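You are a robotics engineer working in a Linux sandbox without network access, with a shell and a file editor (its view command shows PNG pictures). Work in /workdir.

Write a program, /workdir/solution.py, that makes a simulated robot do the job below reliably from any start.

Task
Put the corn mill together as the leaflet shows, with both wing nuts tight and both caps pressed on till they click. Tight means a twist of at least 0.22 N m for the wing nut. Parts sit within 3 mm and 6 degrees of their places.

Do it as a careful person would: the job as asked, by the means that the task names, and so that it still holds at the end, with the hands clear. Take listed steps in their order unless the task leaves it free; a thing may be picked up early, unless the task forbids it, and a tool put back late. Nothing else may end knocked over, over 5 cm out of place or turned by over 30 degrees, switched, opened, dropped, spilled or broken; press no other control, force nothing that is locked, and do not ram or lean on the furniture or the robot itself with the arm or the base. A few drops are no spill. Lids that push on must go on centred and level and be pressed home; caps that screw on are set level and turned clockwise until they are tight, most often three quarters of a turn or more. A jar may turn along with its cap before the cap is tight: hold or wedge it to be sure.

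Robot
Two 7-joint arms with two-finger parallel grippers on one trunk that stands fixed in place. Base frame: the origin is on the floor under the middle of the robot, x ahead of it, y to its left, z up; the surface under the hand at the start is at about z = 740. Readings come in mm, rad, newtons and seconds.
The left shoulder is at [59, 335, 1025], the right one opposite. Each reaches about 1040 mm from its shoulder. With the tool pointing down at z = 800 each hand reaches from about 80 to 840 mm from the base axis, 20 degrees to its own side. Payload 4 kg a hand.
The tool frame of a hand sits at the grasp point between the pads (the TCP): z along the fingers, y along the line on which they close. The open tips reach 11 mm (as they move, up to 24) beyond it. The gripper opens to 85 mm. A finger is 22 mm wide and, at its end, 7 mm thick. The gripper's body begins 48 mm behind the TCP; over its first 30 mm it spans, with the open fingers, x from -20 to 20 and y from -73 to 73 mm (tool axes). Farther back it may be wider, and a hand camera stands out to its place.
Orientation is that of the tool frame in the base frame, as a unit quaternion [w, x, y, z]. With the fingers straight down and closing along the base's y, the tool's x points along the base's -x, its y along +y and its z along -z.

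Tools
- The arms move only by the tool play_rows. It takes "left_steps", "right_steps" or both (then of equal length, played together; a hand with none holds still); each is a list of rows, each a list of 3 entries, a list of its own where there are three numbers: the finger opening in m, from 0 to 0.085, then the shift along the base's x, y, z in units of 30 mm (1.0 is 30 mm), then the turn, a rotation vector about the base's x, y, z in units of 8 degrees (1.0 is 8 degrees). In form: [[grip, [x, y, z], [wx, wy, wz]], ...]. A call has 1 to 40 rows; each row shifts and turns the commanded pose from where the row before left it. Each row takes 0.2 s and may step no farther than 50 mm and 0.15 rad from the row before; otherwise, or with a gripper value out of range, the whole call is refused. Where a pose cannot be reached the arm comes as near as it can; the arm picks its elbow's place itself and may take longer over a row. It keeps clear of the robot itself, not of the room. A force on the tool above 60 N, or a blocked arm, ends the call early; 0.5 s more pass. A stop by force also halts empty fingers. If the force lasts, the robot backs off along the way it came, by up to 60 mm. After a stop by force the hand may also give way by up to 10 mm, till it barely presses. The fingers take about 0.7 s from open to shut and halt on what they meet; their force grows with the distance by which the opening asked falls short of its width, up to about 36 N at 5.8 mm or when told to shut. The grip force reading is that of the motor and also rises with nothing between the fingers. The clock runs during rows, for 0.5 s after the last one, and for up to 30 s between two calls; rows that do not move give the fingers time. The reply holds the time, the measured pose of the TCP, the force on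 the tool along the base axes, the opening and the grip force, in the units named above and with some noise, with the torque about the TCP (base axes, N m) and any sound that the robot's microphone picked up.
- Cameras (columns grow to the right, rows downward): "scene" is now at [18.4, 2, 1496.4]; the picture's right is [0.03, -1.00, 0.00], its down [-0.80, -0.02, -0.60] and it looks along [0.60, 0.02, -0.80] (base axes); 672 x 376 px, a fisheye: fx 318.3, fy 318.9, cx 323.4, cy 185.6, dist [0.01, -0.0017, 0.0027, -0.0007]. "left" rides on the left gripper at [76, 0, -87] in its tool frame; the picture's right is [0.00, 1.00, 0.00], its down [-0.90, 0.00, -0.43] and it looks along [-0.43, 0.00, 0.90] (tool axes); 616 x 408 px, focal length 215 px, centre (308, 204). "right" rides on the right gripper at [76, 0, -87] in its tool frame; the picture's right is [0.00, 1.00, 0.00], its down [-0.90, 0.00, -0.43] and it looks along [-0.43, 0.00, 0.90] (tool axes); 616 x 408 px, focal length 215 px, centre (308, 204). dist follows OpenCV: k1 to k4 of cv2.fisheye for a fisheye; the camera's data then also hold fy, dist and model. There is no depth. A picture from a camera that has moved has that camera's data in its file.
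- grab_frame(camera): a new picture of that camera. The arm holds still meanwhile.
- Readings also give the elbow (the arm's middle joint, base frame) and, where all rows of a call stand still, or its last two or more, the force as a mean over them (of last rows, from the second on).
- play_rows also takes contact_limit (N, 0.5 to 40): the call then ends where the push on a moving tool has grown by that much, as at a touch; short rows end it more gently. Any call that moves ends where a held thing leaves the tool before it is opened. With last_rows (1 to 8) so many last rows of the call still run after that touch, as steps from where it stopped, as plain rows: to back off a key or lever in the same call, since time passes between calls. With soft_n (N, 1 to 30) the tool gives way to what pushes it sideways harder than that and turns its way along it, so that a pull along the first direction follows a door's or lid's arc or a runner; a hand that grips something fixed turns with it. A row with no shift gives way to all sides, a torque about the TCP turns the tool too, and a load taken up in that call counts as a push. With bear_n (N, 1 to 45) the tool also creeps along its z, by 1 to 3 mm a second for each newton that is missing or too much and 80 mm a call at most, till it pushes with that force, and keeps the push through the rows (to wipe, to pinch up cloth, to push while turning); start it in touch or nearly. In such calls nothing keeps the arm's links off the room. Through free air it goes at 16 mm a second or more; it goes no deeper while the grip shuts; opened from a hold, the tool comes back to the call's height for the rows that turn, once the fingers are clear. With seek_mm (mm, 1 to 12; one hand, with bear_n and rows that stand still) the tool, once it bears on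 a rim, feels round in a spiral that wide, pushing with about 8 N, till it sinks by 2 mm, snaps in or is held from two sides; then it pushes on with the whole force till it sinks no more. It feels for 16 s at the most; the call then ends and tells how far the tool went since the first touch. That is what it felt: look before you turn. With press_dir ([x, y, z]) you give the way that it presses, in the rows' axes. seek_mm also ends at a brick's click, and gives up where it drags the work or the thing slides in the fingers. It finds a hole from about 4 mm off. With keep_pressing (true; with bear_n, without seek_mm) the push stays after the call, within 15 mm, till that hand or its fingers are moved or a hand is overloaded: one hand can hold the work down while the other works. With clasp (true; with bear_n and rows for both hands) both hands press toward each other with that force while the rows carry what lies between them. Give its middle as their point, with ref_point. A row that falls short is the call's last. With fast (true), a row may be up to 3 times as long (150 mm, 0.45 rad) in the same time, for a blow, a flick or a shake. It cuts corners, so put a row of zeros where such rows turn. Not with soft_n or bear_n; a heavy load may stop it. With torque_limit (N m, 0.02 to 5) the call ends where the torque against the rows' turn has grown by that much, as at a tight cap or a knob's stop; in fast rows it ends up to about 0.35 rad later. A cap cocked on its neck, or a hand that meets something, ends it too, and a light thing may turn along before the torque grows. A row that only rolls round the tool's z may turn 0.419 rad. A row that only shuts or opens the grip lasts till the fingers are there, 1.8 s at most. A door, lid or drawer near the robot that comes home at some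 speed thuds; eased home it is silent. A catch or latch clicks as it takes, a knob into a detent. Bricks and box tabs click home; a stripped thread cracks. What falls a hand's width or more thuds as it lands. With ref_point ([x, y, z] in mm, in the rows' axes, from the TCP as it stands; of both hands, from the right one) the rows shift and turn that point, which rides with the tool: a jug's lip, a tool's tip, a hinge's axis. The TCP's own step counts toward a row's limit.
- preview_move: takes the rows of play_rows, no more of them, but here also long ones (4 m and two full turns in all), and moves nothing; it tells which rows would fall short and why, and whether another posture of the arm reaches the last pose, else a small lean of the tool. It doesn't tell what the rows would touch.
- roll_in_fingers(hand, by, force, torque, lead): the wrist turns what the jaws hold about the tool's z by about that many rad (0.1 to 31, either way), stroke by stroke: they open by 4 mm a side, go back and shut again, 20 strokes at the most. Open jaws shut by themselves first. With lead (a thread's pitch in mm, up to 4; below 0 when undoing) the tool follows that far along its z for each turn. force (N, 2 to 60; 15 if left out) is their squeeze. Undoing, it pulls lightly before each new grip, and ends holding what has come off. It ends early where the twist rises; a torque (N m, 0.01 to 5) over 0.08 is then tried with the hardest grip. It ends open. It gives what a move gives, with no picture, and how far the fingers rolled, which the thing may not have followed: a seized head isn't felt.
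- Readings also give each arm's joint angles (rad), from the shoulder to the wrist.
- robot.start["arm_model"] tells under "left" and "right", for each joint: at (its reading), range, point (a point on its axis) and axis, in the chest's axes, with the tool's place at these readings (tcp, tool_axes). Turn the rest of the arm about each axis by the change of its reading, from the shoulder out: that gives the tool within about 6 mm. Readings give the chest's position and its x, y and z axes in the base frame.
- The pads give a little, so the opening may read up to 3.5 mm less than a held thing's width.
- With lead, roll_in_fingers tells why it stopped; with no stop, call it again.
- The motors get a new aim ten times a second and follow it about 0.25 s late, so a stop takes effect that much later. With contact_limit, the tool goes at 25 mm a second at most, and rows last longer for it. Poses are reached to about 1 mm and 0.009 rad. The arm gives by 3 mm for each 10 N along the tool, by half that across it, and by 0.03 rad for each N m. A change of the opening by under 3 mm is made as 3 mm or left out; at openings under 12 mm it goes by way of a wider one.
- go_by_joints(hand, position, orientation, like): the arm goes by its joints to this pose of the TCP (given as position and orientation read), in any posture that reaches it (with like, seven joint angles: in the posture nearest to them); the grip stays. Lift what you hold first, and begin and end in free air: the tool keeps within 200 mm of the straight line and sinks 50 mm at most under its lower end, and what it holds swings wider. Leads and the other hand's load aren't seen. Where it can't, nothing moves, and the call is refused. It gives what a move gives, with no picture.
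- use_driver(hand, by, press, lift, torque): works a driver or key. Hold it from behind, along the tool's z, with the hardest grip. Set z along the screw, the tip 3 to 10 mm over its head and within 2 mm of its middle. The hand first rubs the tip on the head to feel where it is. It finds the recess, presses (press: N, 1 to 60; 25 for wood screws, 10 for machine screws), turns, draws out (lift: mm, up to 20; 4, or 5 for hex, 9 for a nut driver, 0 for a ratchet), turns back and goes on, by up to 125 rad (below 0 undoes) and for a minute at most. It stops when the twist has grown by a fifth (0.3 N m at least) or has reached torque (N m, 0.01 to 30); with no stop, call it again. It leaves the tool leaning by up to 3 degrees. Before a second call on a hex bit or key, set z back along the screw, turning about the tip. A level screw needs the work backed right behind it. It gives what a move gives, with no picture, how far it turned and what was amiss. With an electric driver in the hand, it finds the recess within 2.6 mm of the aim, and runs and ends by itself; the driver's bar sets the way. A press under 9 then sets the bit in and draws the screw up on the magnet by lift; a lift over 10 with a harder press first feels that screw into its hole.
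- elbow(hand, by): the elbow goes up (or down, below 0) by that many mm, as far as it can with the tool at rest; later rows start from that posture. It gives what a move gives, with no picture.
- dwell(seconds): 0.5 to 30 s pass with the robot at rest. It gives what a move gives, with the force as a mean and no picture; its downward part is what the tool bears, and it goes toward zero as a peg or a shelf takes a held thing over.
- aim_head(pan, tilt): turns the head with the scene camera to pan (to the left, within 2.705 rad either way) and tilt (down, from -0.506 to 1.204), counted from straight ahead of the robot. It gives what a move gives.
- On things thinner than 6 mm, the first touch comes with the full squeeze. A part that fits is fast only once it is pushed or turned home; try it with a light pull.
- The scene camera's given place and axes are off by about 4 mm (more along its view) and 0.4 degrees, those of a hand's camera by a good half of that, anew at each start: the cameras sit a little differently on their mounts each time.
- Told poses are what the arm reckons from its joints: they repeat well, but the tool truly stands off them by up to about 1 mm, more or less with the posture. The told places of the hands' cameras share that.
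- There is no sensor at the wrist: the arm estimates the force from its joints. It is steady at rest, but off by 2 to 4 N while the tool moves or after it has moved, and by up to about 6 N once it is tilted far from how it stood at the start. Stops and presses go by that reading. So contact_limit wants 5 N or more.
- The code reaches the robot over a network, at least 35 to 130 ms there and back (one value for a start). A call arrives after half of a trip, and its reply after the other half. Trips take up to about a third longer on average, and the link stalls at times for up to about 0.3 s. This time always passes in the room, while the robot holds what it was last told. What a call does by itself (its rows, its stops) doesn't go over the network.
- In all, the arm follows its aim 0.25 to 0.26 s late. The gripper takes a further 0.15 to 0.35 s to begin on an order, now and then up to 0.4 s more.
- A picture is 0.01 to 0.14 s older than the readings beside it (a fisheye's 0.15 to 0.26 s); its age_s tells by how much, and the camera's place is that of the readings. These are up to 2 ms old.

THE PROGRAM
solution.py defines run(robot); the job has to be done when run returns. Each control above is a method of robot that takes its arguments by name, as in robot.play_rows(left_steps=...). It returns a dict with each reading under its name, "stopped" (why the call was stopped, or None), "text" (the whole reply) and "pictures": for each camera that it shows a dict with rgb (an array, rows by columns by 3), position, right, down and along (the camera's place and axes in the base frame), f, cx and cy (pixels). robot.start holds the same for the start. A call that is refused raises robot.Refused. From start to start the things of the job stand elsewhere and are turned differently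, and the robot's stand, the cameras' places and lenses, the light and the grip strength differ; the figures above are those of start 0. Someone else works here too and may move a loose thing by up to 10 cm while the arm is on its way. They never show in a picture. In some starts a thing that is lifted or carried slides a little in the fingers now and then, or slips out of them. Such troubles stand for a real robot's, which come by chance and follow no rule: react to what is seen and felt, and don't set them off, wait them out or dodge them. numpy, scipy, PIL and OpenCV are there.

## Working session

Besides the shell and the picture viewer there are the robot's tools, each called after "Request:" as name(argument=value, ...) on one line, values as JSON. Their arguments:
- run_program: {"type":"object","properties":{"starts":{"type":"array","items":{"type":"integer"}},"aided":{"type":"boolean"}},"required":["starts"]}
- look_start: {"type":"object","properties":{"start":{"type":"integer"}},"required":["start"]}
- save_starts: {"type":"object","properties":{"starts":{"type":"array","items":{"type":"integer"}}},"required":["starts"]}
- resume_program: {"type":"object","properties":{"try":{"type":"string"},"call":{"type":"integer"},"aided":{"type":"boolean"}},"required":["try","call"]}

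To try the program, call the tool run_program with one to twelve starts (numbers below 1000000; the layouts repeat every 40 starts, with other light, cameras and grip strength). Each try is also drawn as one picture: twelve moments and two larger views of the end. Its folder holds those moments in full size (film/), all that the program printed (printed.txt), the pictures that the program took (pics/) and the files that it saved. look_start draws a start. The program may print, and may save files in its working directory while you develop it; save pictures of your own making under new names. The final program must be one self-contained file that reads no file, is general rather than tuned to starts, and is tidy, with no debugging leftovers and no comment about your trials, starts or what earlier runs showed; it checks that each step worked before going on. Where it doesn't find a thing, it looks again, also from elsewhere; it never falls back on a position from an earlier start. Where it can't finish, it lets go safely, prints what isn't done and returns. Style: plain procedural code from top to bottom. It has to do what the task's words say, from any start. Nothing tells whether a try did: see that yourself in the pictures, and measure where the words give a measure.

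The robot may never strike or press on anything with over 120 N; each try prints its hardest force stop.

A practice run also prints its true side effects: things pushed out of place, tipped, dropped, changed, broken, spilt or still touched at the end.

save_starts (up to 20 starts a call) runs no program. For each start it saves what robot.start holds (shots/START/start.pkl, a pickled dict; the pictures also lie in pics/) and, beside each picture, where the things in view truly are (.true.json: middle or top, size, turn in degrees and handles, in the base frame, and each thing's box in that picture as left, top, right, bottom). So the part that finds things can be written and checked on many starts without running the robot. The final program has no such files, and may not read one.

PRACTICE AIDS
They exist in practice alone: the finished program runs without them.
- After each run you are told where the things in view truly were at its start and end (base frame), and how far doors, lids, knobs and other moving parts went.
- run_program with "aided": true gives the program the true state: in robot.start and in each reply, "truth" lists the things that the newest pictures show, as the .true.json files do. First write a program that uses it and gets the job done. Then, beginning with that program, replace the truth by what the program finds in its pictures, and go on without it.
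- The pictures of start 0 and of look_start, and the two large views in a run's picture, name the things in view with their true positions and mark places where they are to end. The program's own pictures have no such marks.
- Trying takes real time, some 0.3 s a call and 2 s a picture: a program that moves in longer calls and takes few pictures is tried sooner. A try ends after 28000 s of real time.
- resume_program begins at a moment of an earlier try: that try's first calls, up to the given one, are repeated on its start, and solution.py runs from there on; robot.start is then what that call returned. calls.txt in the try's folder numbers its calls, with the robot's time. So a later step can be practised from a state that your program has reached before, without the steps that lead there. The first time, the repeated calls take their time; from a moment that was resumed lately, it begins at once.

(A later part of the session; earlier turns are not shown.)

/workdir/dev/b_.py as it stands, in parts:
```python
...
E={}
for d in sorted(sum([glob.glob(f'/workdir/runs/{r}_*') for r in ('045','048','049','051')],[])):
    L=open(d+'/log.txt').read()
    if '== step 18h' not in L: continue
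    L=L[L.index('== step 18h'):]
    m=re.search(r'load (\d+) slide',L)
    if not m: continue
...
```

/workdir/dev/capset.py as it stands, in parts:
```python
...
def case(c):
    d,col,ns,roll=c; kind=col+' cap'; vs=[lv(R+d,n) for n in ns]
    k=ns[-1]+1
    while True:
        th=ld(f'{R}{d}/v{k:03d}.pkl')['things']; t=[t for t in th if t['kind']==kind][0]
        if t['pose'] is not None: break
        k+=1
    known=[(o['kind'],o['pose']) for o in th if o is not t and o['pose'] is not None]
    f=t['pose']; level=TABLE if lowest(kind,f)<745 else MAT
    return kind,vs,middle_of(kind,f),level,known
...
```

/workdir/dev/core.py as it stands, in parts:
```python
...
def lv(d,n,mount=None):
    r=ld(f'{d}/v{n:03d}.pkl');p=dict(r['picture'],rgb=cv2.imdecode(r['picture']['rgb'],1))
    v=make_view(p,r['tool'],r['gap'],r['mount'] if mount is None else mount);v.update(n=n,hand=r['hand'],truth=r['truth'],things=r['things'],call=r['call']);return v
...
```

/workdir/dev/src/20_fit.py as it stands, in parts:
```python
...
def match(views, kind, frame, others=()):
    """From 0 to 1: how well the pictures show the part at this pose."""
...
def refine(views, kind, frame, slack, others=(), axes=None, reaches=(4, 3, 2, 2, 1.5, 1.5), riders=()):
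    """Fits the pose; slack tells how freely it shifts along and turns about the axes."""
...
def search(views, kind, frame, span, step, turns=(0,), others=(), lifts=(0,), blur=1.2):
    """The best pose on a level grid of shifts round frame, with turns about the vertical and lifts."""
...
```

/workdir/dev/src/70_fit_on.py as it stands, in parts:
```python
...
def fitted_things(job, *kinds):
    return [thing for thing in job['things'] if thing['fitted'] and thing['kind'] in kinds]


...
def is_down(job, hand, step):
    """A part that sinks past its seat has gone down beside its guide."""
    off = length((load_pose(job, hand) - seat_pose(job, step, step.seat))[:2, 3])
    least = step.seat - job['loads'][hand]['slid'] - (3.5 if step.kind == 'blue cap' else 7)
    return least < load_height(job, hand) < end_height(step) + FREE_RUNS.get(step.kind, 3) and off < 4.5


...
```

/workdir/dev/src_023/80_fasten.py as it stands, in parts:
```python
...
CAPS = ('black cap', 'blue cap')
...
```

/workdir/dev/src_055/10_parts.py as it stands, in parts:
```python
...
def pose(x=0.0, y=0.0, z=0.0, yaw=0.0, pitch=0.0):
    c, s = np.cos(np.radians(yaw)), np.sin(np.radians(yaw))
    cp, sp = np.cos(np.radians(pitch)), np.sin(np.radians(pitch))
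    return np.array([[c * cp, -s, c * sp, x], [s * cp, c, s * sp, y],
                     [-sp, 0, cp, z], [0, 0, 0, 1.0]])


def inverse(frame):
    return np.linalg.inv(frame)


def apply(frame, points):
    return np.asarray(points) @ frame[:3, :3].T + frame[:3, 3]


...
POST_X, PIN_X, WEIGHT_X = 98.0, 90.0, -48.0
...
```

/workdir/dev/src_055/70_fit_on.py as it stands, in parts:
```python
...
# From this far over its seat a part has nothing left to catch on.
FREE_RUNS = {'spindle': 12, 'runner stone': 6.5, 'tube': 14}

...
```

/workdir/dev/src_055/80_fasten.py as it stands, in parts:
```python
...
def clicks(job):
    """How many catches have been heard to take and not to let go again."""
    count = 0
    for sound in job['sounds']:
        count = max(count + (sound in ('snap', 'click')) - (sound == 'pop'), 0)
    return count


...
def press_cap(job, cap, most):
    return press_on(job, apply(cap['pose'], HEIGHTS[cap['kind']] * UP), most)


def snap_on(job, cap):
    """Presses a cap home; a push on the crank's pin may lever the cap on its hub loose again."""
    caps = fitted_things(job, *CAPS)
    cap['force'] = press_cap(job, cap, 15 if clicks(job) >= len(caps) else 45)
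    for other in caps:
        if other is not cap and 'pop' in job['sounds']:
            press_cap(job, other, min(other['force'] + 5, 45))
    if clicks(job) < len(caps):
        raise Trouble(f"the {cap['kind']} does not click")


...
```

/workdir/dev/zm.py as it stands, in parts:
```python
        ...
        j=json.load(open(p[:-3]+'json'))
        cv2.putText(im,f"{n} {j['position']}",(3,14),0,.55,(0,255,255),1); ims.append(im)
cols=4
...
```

```bash
cd /workdir/dev; X='load ' W=190 ./sl 057_start200 '== miss' 170 | sed 's/\] yaw.*F \[/ F[/; s/Tz.*gap [0-9.]*//' ; grep -c "heard" ../runs/057_start200/log.txt; grep "heard" ../runs/057_start200/log.txt | sed 's/\[.*heard/ heard/' | tr '\n' ';' | sed 's/  */ /g'; grep -n "def clicks" -A6 src/*.py
```

```text
== miss (2.5 0)
    #682 1481 r cont=9 [ 680.4 -32.4 1003.  F[ 0.3 -2.9 9.1]  | 
   lower 226 -> 223.6 [ 0.92 -1.98]
   first True 223.6 183
   result True 223.6 184
== miss (-2.5 0)
    #693 1494 r cont=9 [ 678.3 -32.3 1003.7 F[ 0.5 -2.2 3.4]  | STOP18 force
   lower 226 -> 224.3 [ 1.39 -2.23]
   first True 224.3 188
   result True 224.3 189
== miss (0 2.5)
    #704 1506 r cont=9 [ 678.3 -27.7 1009.8 F[ 0.4 -1.7 2.5]  | STOP13 force
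   lower 226 -> 230.4 [0.6 0.42]
    #705 1509 r cont=9 [678. -26.9 999.4 F[-0.1 0.4 6.4]  | 
   lower 226 -> 220 [0.44 1.17]
   first False 220 193
    #710 1515 r cont=9 [ 677.9 -32.3 1009.3 F[-1.4 -0.6 2.7]  | STOP13 force
   lower 226 -> 229.9 [2.44 0.03]
    #711 1517 r cont=9 [ 678.4 -31.9 1008.2 F[-0.1 -0.5 2.3]  | heard: pop / STOP11 force
   lower 226 -> 228.8 [2.84 0.48]
    #712 1518 r  [ 677.6 -32.4 1034.2 F[-0.1 -1.1 0.9]  | heard: snap
    #715 1523 r cont=9 [ 676.9 -33.8 1008.2 F[-0.5 -3.2 3. ]  | heard: pop / STOP13 force
   lower 226 -> 228.8 [ 1.25 -0.75]
    #716 1524 r  [ 675.3 -32. 1033.5 F[-1.4 -0.1 0.7]  | heard: snap
    #719 1529 r cont=9 [ 677.2 -33.7 1001.9 F[ 0.6 -2.1 7.3]  | heard: pop
   lower 226 -> 222.5 [ 0.99 -1.07]
   result True 222.5 197
    #721 1532 r  [ 676.4 -31.6 1030.7 F[ 0. -0.5 0.6]  | heard: snap
== miss (0 -2.5)
    #729 1542 r cont=9 [ 678.1 -35.2 1001.4 F[-1.3 -2.8 7.4]  | heard: pop
   lower 226 -> 222 [ 1.21 -2.01]
   first False 222 201
    #731 1543 r  [ 677.2 -33.2 1030.4 F[-0.4 -0.4 -1.1]  | heard: snap
    #734 1547 r cont=9 [ 679.3 -32.6 1008.6 F[0.3 0.7 3. ]  | heard: pop / STOP13 force
   lower 226 -> 229.2 [ 1.99 -0.36]
    #735 1550 r cont=9 [ 679.6 -31.7 1008.3 F[1. 0.6 3.6]  | STOP10 force
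   lower 226 -> 228.9 [2.05 0.32]
    #736 1551 r  [ 679. -32.3 1034.4 F[-0.2 0.2 0.4]  | heard: snap
    #739 1556 r cont=9 [ 677.2 -33.8 1003.9 F[ 0.2 -1. 2.8]  | STOP17 force
   lower 226 -> 224.5 [ 2.16 -1.41]
   result True 224.5 204
== miss (4.5 0)
    #749 1568 r cont=9 [ 681.5 -32.3 1009.  F[ 0.3 -0.5 3.5]  | heard: pop / STOP14 force
   lower 226 -> 229.6 [ 0.76 -0.5 ]
    #750 1571 r cont=9 [ 681.7 -31.1 1008.3 F[ 0. -0.1 4. ]  | STOP12 force
   lower 226 -> 228.9 [0.96 1.09]
   first False 228.9 208
    #752 1572 r  [ 681.5 -32. 1034.  F[ 0.3 -0.7 -0.2]  | heard: snap
    #755 1577 r cont=9 [ 671.4 -33.3 1008.7 F[ 0.6 -0.4 3.1]  | heard: pop / STOP14 force
   lower 226 -> 229.3 [ 1.42 -1.13]
    #756 1580 r cont=9 [ 670.7 -32.1 1008.4 F[ 1.3 -0.2 2.3]  | STOP12 force
   lower 226 -> 229 [0.63 0.19]
    #757 1581 r  [ 670.3 -32.6 1033.9 F[ 1.2 -1.1 -0.1]  | heard: snap
    #760 1586 r cont=9 [ 675.5 -33. 1001.1 F[ 0.6 -3.7 7.3]  | heard: pop
   lower 226 -> 221.7 [ 1.68 -1.99]
    #761 1587 r  [ 674.4 -30.3 1029.9 F[ 0. 0.3 -1.3]  | heard: snap
    #764 1592 r cont=9 [ 675.1 -32.4 1002.7 F[ 0.1 -3.6 8.9]  | 
   lower 226 -> 223.3 [ 1.41 -1.43]
   result True 223.3 212
    #766 1595 r  [ 673.7 -30.3 1029.5 F[-0.1 0.9 -0.5]  | heard: snap
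== miss (0 4.5)
    #774 1604 r cont=9 [ 673.6 -25.3 1006.6 F[ 0.1 0.2 -0.4]  | heard: pop / STOP16 force
   lower 226 -> 227.2 [ 0.19 -0.13]
   first True 227.2 216
   result True 227.2 217
    #777 1607 r  [ 673.2 -25.2 1036.  F[-0.5 -0.2 -0.2]  | heard: snap
== miss (-4.5 1)
    #785 1616 r cont=9 [ 672.2 -31.1 1008.5 F[ 0.6 -1.5 3.7]  | heard: pop / STOP15 force
   lower 226 -> 229.1 [ 0.94 -0.76]
    #786 1619 r cont=9 [ 672.1 -30.3 1008.3 F[ 0.6 -0.4 3.7]  | STOP12 force
   lower 226 -> 228.9 [0.74 0.35]
   first False 228.9 221
    #788 1620 r  [ 671.4 -31.1 1034.7 F[-0.2 -1.6 -0.9]  | heard: snap
    #791 1625 r cont=9 [ 675.9 -33.9 1000.3 F[ 0.8 -3.7 8.5]  | heard: pop
   lower 226 -> 220.9 [ 2.03 -3. ]
    #792 1626 r  [ 674.5 -31. 1031.2 F[ 0.7 -0.3 -0.6]  | heard: snap
    #795 1631 r cont=9 [ 676.4 -33.3 1001.1 F[ 0.3 -3.4 7.4]  | heard: pop
   lower 226 -> 221.7 [ 3.39 -1.41]
    #796 1632 r  [ 674.8 -31.7 1030.2 F[ 0. 0.2 -1.8]  | heard: snap
    #799 1637 r cont=9 [ 671.7 -31.1 1008.5 F[ 0.1 -0.8 2.4]  | heard: pop / STOP15 force
   lower 226 -> 229.1 [-0.36 1.09]
    #800 1640 r cont=9 [ 672.2 -30.7 1008.2 F[0.3 0. 2.6]  | STOP11 force
   lower 226 -> 228.8 [-0. 1.27]
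    #801 1641 r  [ 671.2 -30.6 1034.8 F[ 1.2 0. -0.4]  | heard: snap
    #804 1646 r cont=9 [ 672.8 -33.7 1001.1 F[-0.5 -4.5 7.3]  | heard: pop
   lower 226 -> 221.7 [-0.12 -2.36]
    #805 1647 r  [ 671. -31.8 1030.1 F[ 0.4 0. -0.5]  | heard: snap
    #808 1652 r cont=9 [ 671.6 -34.5 1000.9 F[ 0.7 -0.3 8.2]  | 
   lower 226 -> 221.5 [ 0.56 -2.53]
    #812 1658 r cont=9 [ 664.4 -34.1 1008.5 F[ 1.3 -0.7 2.8]  | heard: pop / STOP14 force
   lower 226 -> 229.1 [ 1.78 -1.73]
    #813 1661 r cont=9 [ 663.4 -33.8 1008.4 F[1.5 0.9 3.2]  | STOP10 force
   lower 226 -> 229 [ 0.54 -1.46]
   result False 229 228
    #815 1663 r  [ 663.1 -33.9 1034.5 F[ 0.5 0.3 -0.7]  | heard: snap
== miss (7 0)
    #823 1672 r cont=9 [ 678.4 -34.3 1006.8 F[-0.3 -0.2 3. ]  | heard: pop / STOP11 force
   lower 226 -> 233.4 [ 0.85 -0.56]
    #824 1674 r cont=9 [ 678.1 -33.6 1006.4 F[-0.5 0.8 3.2]  | STOP9 force
   lower 226 -> 233 [0.36 0.18]
   first False 233 232
    #826 1675 r  [ 677.8 -33.7 1028.6 F[ 0.3 0.4 -1.1]  | heard: snap
    #829 1678 r cont=9 [ 674.6 -35.1 1006.8 F[ 0.4 -0.8 2. ]  | heard: pop / STOP8 force
   lower 226 -> 233.4 [ 2.24 -1.29]
    #830 1682 r cont=9 [674.3 -34.2 999.1 F[ 1.1 -2. 3.2]  | STOP15 force
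   lower 226 -> 225.7 [ 2.07 -0.84]
   result True 225.7 234
    #832 1685 r  [ 673.8 -33.3 1029.  F[-0.4 -1.2 0.5]  | heard: snap
    #838 1693 r cont=9 [674.7 -34.9 999.1 F[-0.9 0.6 3.3]  | heard: pop / STOP18 force
   lower 226 -> 225.7 [ 2.23 -2.48]
    #840 1695 r  [674.5 -35.1 997.5 F[-1.1 0.3 1.3]  | heard: snap
   home 238 0.9047
== step 18 blue cap call 843 t 1697
   last part [239, 240, 241] 0.7519 <675.6 -29.9 978.4 yaw -85.5 tilt 3.2>
    #853 1715 r cont=8 [ 673. -36.2 1012.6 F[ 0.4 -2.1 5.6]  | 
    #854 1717 r bear=10 [ 673.7 -36.3 1009.8 F[ 0.2 -3. 9.5]  | heard: pop
   pressed 10 [ 1.44 -1.66 -5.05]
    #855 1719 r bear=15 [ 674.2 -36.4 1009.5 F[ 0.6 -3. 14.5]  | 
   pressed 15 [ 1.94 -1.76 -5.35]
    #856 1721 r  [ 672.5 -34.3 1023.  F[-1. -1. -0.6]  | heard: snap
    #861 1737 l cont=8 [669.5 62.7 972.8 F[-1.5 2.6 5.6]  | 
    #862 1739 l bear=10 [669.3 63. 972.7 F[-0.6 2.2 9.6]  | 
   pressed 10 [ 0.04 0.19 -0.97]
    #863 1740 l bear=15 [670. 62.7 972.5 F[-1.5 3.5 15.3]  | 
   pressed 15 [ 0.74 -0.11 -1.17]
    #864 1742 l bear=20 [670.1 62.6 972.4 F[-1.2 3.8 19.7]  | 
   pressed 20 [ 0.84 -0.21 -1.27]
    #865 1744 l bear=25 [670.1 62.8 972.3 F[-1.3 3.2 24.5]  | 
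   pressed 25 [ 0.84 -0.01 -1.37]
   swing -1.634
    #876 1774 l cont=8 [664.2 107.4 971.5 F[-1.3 3.1 1.6]  | STOP9 force
    #877 1776 l bear=10 [664.9 108.5 970.8 F[-1.8 4.9 9.2]  | 
   pressed 10 [0.65 1.29 0.81]
   swing -1.847
    #888 1808 l cont=8 [664.6 108.3 971.4 F[0. 0.4 0.5]  | STOP9 force
    #889 1810 l bear=10 [665.2 109.6 970.8 F[-1.2 1.9 9.8]  | 
   pressed 10 [0.82 1.69 1.42]
    #890 1812 l bear=15 [665.9 110.4 970.3 F[-2.1 3.2 14.7]  | 
   pressed 15 [1.52 2.49 0.92]
   swing -2.056
39
 #711 1517 r cont=9 heard: pop / stopped in row 11 (right hand): the force on the tool changed by as much as was asked; the commanded pose now lies on the row's line, as far along as the tool got; #712 1518 r heard: snap; #715 1523 r cont=9 heard: pop / stopped in row 13 (right hand): the force on the tool changed by as much as was asked; the commanded pose now lies on the row's line, as far along as the tool got; #716 1524 r heard: snap; #719 1529 r cont=9 heard: pop; #721 1532 r heard: snap; #729 1542 r cont=9 heard: pop; #731 1543 r heard: snap; #734 1547 r cont=9 heard: pop / stopped in row 13 (right hand): the force on the tool changed by as much as was asked; the commanded pose now lies on the row's line, as far along as the tool got; #736 1551 r heard: snap; #749 1568 r cont=9 heard: pop / stopped in row 14 (right hand): the force on the tool changed by as much as was asked; the commanded pose now lies on the row's line, as far along as the tool got; #752 1572 r heard: snap; #755 1577 r cont=9 heard: pop / stopped in row 14 (right hand): the force on the tool changed by as much as was asked; the commanded pose now lies on the row's line, as far along as the tool got; #757 1581 r heard: snap; #760 1586 r cont=9 heard: pop; #761 1587 r heard: snap; #766 1595 r heard: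 snap; #774 1604 r cont=9 heard: pop / stopped in row 16 (right hand): the force on the tool changed by as much as was asked; the commanded pose now lies on the row's line, as far along as the tool got; #777 1607 r heard: snap; #785 1616 r cont=9 heard: pop / stopped in row 15 (right hand): the force on the tool changed by as much as was asked; the commanded pose now lies on the row's line, as far along as the tool got; #788 1620 r heard: snap; #791 1625 r cont=9 heard: pop; #792 1626 r heard: snap; #795 1631 r cont=9 heard: pop; #796 1632 r heard: snap; #799 1637 r cont=9 heard: pop / stopped in row 15 (right hand): the force on the tool changed by as much as was asked; the commanded pose now lies on the row's line, as far along as the tool got; #801 1641 r heard: snap; #804 1646 r cont=9 heard: pop; #805 1647 r heard: snap; #812 1658 r cont=9 heard: pop / stopped in row 14 (right hand): the force on the tool changed by as much as was asked; the commanded pose now lies on the row's line, as far along as the tool got; #815 1663 r heard: snap; #823 1672 r cont=9 heard: pop / stopped in row 11 (right hand): the force on the tool changed by as much as was asked; the commanded pose now lies on the row's line, as far along as the tool got; #826 1675 r heard: snap; #829 1678 r cont=9 heard: pop / stopped in row 8 (right hand): the force on the tool changed by as much as was asked; the commanded pose now lies on the row's line, as far along as the tool got; #832 1685 r heard: snap; #838 1693 r cont=9 heard: pop / stopped in row 18 (right hand): the force on the tool changed by as much as was asked; the commanded pose now lies on the row's line, as far along as the tool got; #840 1695 r heard: snap; #854 1717 r bear=10 heard: pop; #856 1721 r heard: snap;src/80_fasten.py:136:def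 clicks(job):
src/80_fasten.py-137-    """How many catches have been heard to take and not to let go again."""
src/80_fasten.py-138-    count = 0
src/80_fasten.py-139-    for sound in job['sounds']:
src/80_fasten.py-140-        count = max(count + (sound in ('snap', 'click')) - (sound == 'pop'), 0)
src/80_fasten.py-141-    return count
src/80_fasten.py-142-
```

```bash
cd /workdir/dev; cat > a_.py <<'E'
from core import *
d='/workdir/runs/057_start200'; ims=[]
for n in range(181,236):
    v=lv(d,n); T=v['things']
    cap,grip,crank=[[t for t in T if t['kind']==k][0] for k in ('blue cap','grip','crank')]
    load=v['tool']@cap['held']; v['load']=[('blue cap',load)]
    if not 1000<load[2,3]<1015: continue
    O=[(t['kind'],t['pose']) for t in T if t['kind'] not in ('blue cap','grip','crank')]
    c=crank['pose']; rel=inverse(c)@grip['pose']; pin=lambda f:apply(f,[PIN_X,0,75])
    f=lambda a:' '.join('%6.1f'%x for x in a)
    s='%d call %d before %s'%(n,v['call'],f(pin(c)))
    for droops in ((0,),(-1,0,1,2,3)):
        F=[c@pose(yaw=t,pitch=p) for t in np.arange(-8,8.1,0.5) for p in droops]
        m=np.array([match([v],'grip',x@rel,O) for x in F]); f2=F[m.argmax()]
        g=refine([v],'crank',f2,[0.5,0.5,0.3,0.7,0.5,1.5],O,f2,riders=[('grip',f2@rel)])
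        s+=' | %s %.2f %.2f'%(f(pin(g)),m.max(),match([v],'grip',g@rel,O))
    print(s)
E
timeout 500 python3 a_.py; cd ../runs; for r in 035_* 045_* 048_* 049_* 051_*; do awk '/== step 16 /{p=1} p' $r/log.txt | grep "heard: .*\(snap\|pop\|click\)" | sed 's/^ *#[0-9]* [0-9]* . //; s/\[.*heard://; s/\/.*//' | tr '\n' ';' | sed "s/^/$r /; s/\$/\n/"; done | grep -v '^[0-9a-z_]* bear=[0-9]* *snap;bear=[0-9]* *snap;$' | cut -c1-250
```

```text
181 call 678 before  678.7  -27.2  983.7 |  678.7  -27.8  983.4 0.54 0.54 |  678.7  -27.8  983.4 0.54 0.54
182 call 680 before  678.8  -27.7  983.8 |  678.5  -27.8  983.7 0.64 0.61 |  678.5  -27.8  983.7 0.64 0.61
186 call 689 before  678.5  -27.8  983.7 |  680.9  -27.7  983.6 0.57 0.56 |  680.9  -27.7  983.6 0.57 0.56
187 call 691 before  679.8  -27.9  983.2 |  680.8  -27.6  983.4 0.54 0.56 |  680.8  -27.6  983.4 0.54 0.56
191 call 700 before  680.9  -27.6  983.4 |  679.3  -28.0  983.2 0.55 0.55 |  679.6  -27.4  984.3 0.55 0.57
192 call 702 before  679.6  -28.0  983.4 |  679.1  -28.1  983.4 0.57 0.56 |  679.3  -27.5  984.4 0.57 0.57
194 call 708 before  679.1  -28.1  983.4 |  677.0  -29.8  982.8 0.33 0.48 |  677.4  -33.1  978.0 0.46 0.50
195 call 713 before  677.0  -29.8  982.8 |  677.0  -30.8  982.2 0.49 0.50 |  677.0  -30.8  982.2 0.49 0.50
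196 call 717 before  677.0  -30.8  982.2 |  677.5  -30.3  982.3 0.47 0.49 |  678.2  -29.3  983.6 0.55 0.54
199 call 725 before  677.7  -30.3  982.3 |  678.6  -29.1  982.7 0.46 0.49 |  678.9  -28.1  984.0 0.49 0.53
200 call 727 before  677.9  -28.9  983.0 |  678.4  -28.4  983.3 0.55 0.59 |  678.5  -28.1  984.0 0.60 0.63
202 call 732 before  678.5  -28.4  983.3 |  679.1  -29.6  982.7 0.40 0.59 |  678.3  -31.3  980.2 0.54 0.52
203 call 737 before  679.1  -29.7  982.7 |  676.9  -30.1  982.5 0.55 0.48 |  676.9  -30.1  982.5 0.55 0.48
206 call 745 before  676.9  -30.1  982.5 |  679.2  -30.1  982.5 0.53 0.53 |  679.2  -30.1  982.5 0.53 0.53
207 call 747 before  677.5  -30.4  982.3 |  679.0  -30.5  982.0 0.53 0.49 |  679.0  -30.5  982.0 0.53 0.49
209 call 753 before  679.0  -30.6  982.0 |  672.7  -30.8  981.9 0.44 0.33 |  670.4  -34.3  977.2 0.57 0.53
210 call 758 before  672.6  -30.9  981.9 |  676.7  -30.1  982.3 0.39 0.40 |  676.6  -29.3  983.4 0.43 0.41
211 call 762 before  676.6  -30.1  982.1 |  676.8  -29.7  982.4 0.53 0.43 |  676.9  -29.3  983.2 0.63 0.48
214 call 770 before  676.8  -29.8  982.4 |  676.3  -29.0  982.7 0.46 0.42 |  676.5  -28.3  983.9 0.56 0.54
215 call 772 before  676.5  -28.4  982.9 |  676.2  -28.3  983.0 0.44 0.39 |  676.4  -28.1  983.6 0.52 0.40
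219 call 781 before  676.2  -28.3  983.0 |  678.7  -29.0  982.8 0.43 0.44 |  678.6  -30.2  981.1 0.48 0.38
220 call 783 before  676.9  -29.5  982.8 |  678.6  -30.1  982.1 0.46 0.43 |  663.5  -33.6  978.1 0.48 0.53
222 call 789 before  678.6  -30.1  982.1 |  676.8  -29.9  982.1 0.35 0.40 |  677.0  -29.3  983.1 0.46 0.44
223 call 793 before  676.8  -29.9  982.1 |  676.2  -30.9  981.5 0.46 0.42 |  676.2  -30.9  981.5 0.46 0.42
224 call 797 before  676.2  -30.9  981.5 |  674.9  -30.7  981.0 0.37 0.36 |  677.0  -29.7  982.5 0.47 0.37
225 call 802 before  674.8  -30.7  981.0 |  675.8  -30.3  981.3 0.41 0.39 |  676.0  -30.0  982.0 0.49 0.42
226 call 806 before  675.8  -30.3  981.3 |  674.1  -31.0  980.9 0.43 0.49 |  674.3  -33.6  976.9 0.47 0.42
227 call 810 before  674.1  -31.0  980.9 |  665.5  -31.1  981.0 0.45 0.43 |  664.8  -32.0  979.6 0.46 0.44
230 call 819 before  665.4  -31.0  980.9 |  673.5  -32.1  979.9 0.41 0.45 |  673.5  -32.7  978.9 0.46 0.47
231 call 821 before  665.4  -31.3  980.4 |  673.2  -32.4  979.6 0.36 0.43 |  673.2  -32.8  978.8 0.44 0.40
233 call 827 before  673.4  -32.4  979.6 |  675.0  -32.5  979.2 0.66 0.63 |  675.0  -32.5  979.2 0.66 0.63
035_start92 bear=25  snap;cont=9  pop ;  snap;bear=10  pop;bear=20  snap;  snap;
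035_start98 bear=20  snap;
045_start130 bear=15  snap;bear=10  pop;bear=20  snap;  snap;
045_start133 bear=25  snap;bear=10  pop;bear=15  snap;  snap;
045_start135 bear=20  snap;bear=15  pop, snap;  snap;
045_start136 bear=15  snap;bear=15  pop;bear=25  snap, snap;cont=8  pop ;  snap;
045_start20 bear=20  snap;bear=15  pop;bear=20  snap;bear=15  snap;
045_start22 bear=20  snap;bear=10  pop;bear=15  snap;  snap;
048_start161 bear=30  snap;bear=10  pop;bear=15  snap;bear=25  snap;
048_start164 bear=20  snap;bear=10 seek=4  pop ;  snap;cont=9  pop ;  snap;cont=8  pop ;bear=20  snap;  snap;
048_start169 bear=30  snap;bear=20  snap;cont=8  pop;  snap;
048_start171 bear=10 seek=4  snap ;bear=15  snap;
048_start172 bear=30  snap;bear=10  pop;bear=20  snap;bear=25  snap;
049_start27 bear=20  snap;bear=10  pop;bear=15  snap;bear=20  snap;
049_start29 cont=9  snap;bear=15  pop;bear=25  snap;  snap;
049_start32 bear=15  snap;bear=10 seek=4  pop ;cont=9  snap;bear=20  pop;bear=25  snap;  snap;
049_start34 bear=30  snap;bear=10  pop;bear=25  snap;bear=25  snap;
049_start35 bear=20  snap;bear=10  pop;bear=20  snap;bear=15  snap;
049_start37 bear=20  snap;bear=10  pop;bear=25  snap;  snap;
051_start206 bear=25  snap;bear=15  pop;bear=20  snap;bear=25  snap;cont=8  pop;  snap;
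051_start66 bear=25  snap;cont=9  pop ;  snap;cont=9  pop ;bear=10  pop;bear=20  snap;bear=25  snap;
051_start67 bear=30  snap;bear=10  pop;bear=20  snap;  snap;
051_start72 bear=25  snap;bear=20  snap;cont=8  pop;  snap;
```

```bash
cd /workdir/dev; cp src_055/* src/ && python3 - <<'E'
def sub(p,old,new):
    s=open(p).read(); assert s.count(old)==1,(p,old); open(p,'w').write(s.replace(old,new))
sub('src/70_fit_on.py',"'runner stone': 6.5, 'tube': 14}","'runner stone': 6.5, 'tube': 14, 'blue cap': 1}")
sub('src/70_fit_on.py',"(3.5 if step.kind == 'blue cap' else 7)","(5.5 if step.kind == 'blue cap' else 7)")
sub('src/80_fasten.py','''    """Presses a cap home; a push on the crank's pin may lever the cap on its hub loose again."""
    caps = fitted_things(job, *CAPS)
    cap['force'] = press_cap(job, cap, 15 if clicks(job) >= len(caps) else 45)
''','''    """Presses a cap home.

    A push on the crank's pin may lever the cap on its hub loose and let it click again,
    so for the second cap a click counts only once that cap has been pressed.
    """
    caps = fitted_things(job, *CAPS)
    clicked = clicks(job) >= len(caps) and (len(caps) == 1 or 'force' in cap)
    cap['force'] = press_cap(job, cap, 15 if clicked else 45)
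''')
E
python3 build.py final; diff -r src_055 src; grep -n "'force'" src/*.py | cut -c1-140
cat > a_.py <<'E'
from core import *
import re
out=[]
for d in sorted(sum([glob.glob(f'/workdir/runs/{r}_*') for r in ('045','048','049','051')],[])):
    L=open(d+'/log.txt').read()
    if '== step 18h' not in L: continue
    L=L[L.index('== step 18h'):]
    m=re.search(r'load (\d+) slide',L)
    if not m: continue
    n=int(m.group(1)); P=[pickle.load(open(f'{d}/v{k:03d}.pkl','rb')) for k in (n,n+1)]
    cap=[t for t in P[1]['things'] if t['kind']=='blue cap'][0]
    h=[(p['tool']@cap['held'])[2,3]-750 for p in P]
    if h[1]<228: out.append((h[0],h[1],P[0]['picture']['position'][2]-P[1]['picture']['position'][2]))
o=np.array(out); print(len(o),o.mean(0),o.std(0),o.min(0),o.max(0)); print((o[:,1]+o[:,2]).mean(),(o[:,1]+o[:,2]).std())
E
python3 a_.py
```

```text
2745 lines
diff -r src_055/70_fit_on.py src/70_fit_on.py
30c30
< FREE_RUNS = {'spindle': 12, 'runner stone': 6.5, 'tube': 14}
---
> FREE_RUNS = {'spindle': 12, 'runner stone': 6.5, 'tube': 14, 'blue cap': 1}
245c245
<     least = step.seat - job['loads'][hand]['slid'] - (3.5 if step.kind == 'blue cap' else 7)
---
>     least = step.seat - job['loads'][hand]['slid'] - (5.5 if step.kind == 'blue cap' else 7)
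diff -r src_055/80_fasten.py src/80_fasten.py
170c170,174
<     """Presses a cap home; a push on the crank's pin may lever the cap on its hub loose again."""
---
>     """Presses a cap home.
> 
>     A push on the crank's pin may lever the cap on its hub loose and let it click again,
>     so for the second cap a click counts only once that cap has been pressed.
>     """
172c176,177
<     cap['force'] = press_cap(job, cap, 15 if clicks(job) >= len(caps) else 45)
---
>     clicked = clicks(job) >= len(caps) and (len(caps) == 1 or 'force' in cap)
>     cap['force'] = press_cap(job, cap, 15 if clicked else 45)
src/80_fasten.py:176:    clicked = clicks(job) >= len(caps) and (len(caps) == 1 or 'force' in cap)
src/80_fasten.py:177:    cap['force'] = press_cap(job, cap, 15 if clicked else 45)
src/80_fasten.py:180:            press_cap(job, other, min(other['force'] + 5, 45))
43 [255.91 224.87  30.97] [0.39 0.78 0.87] [255.2 221.9  29.1] [256.8 226.1  33.9]
255.8474363611476 0.49168747827384773
```

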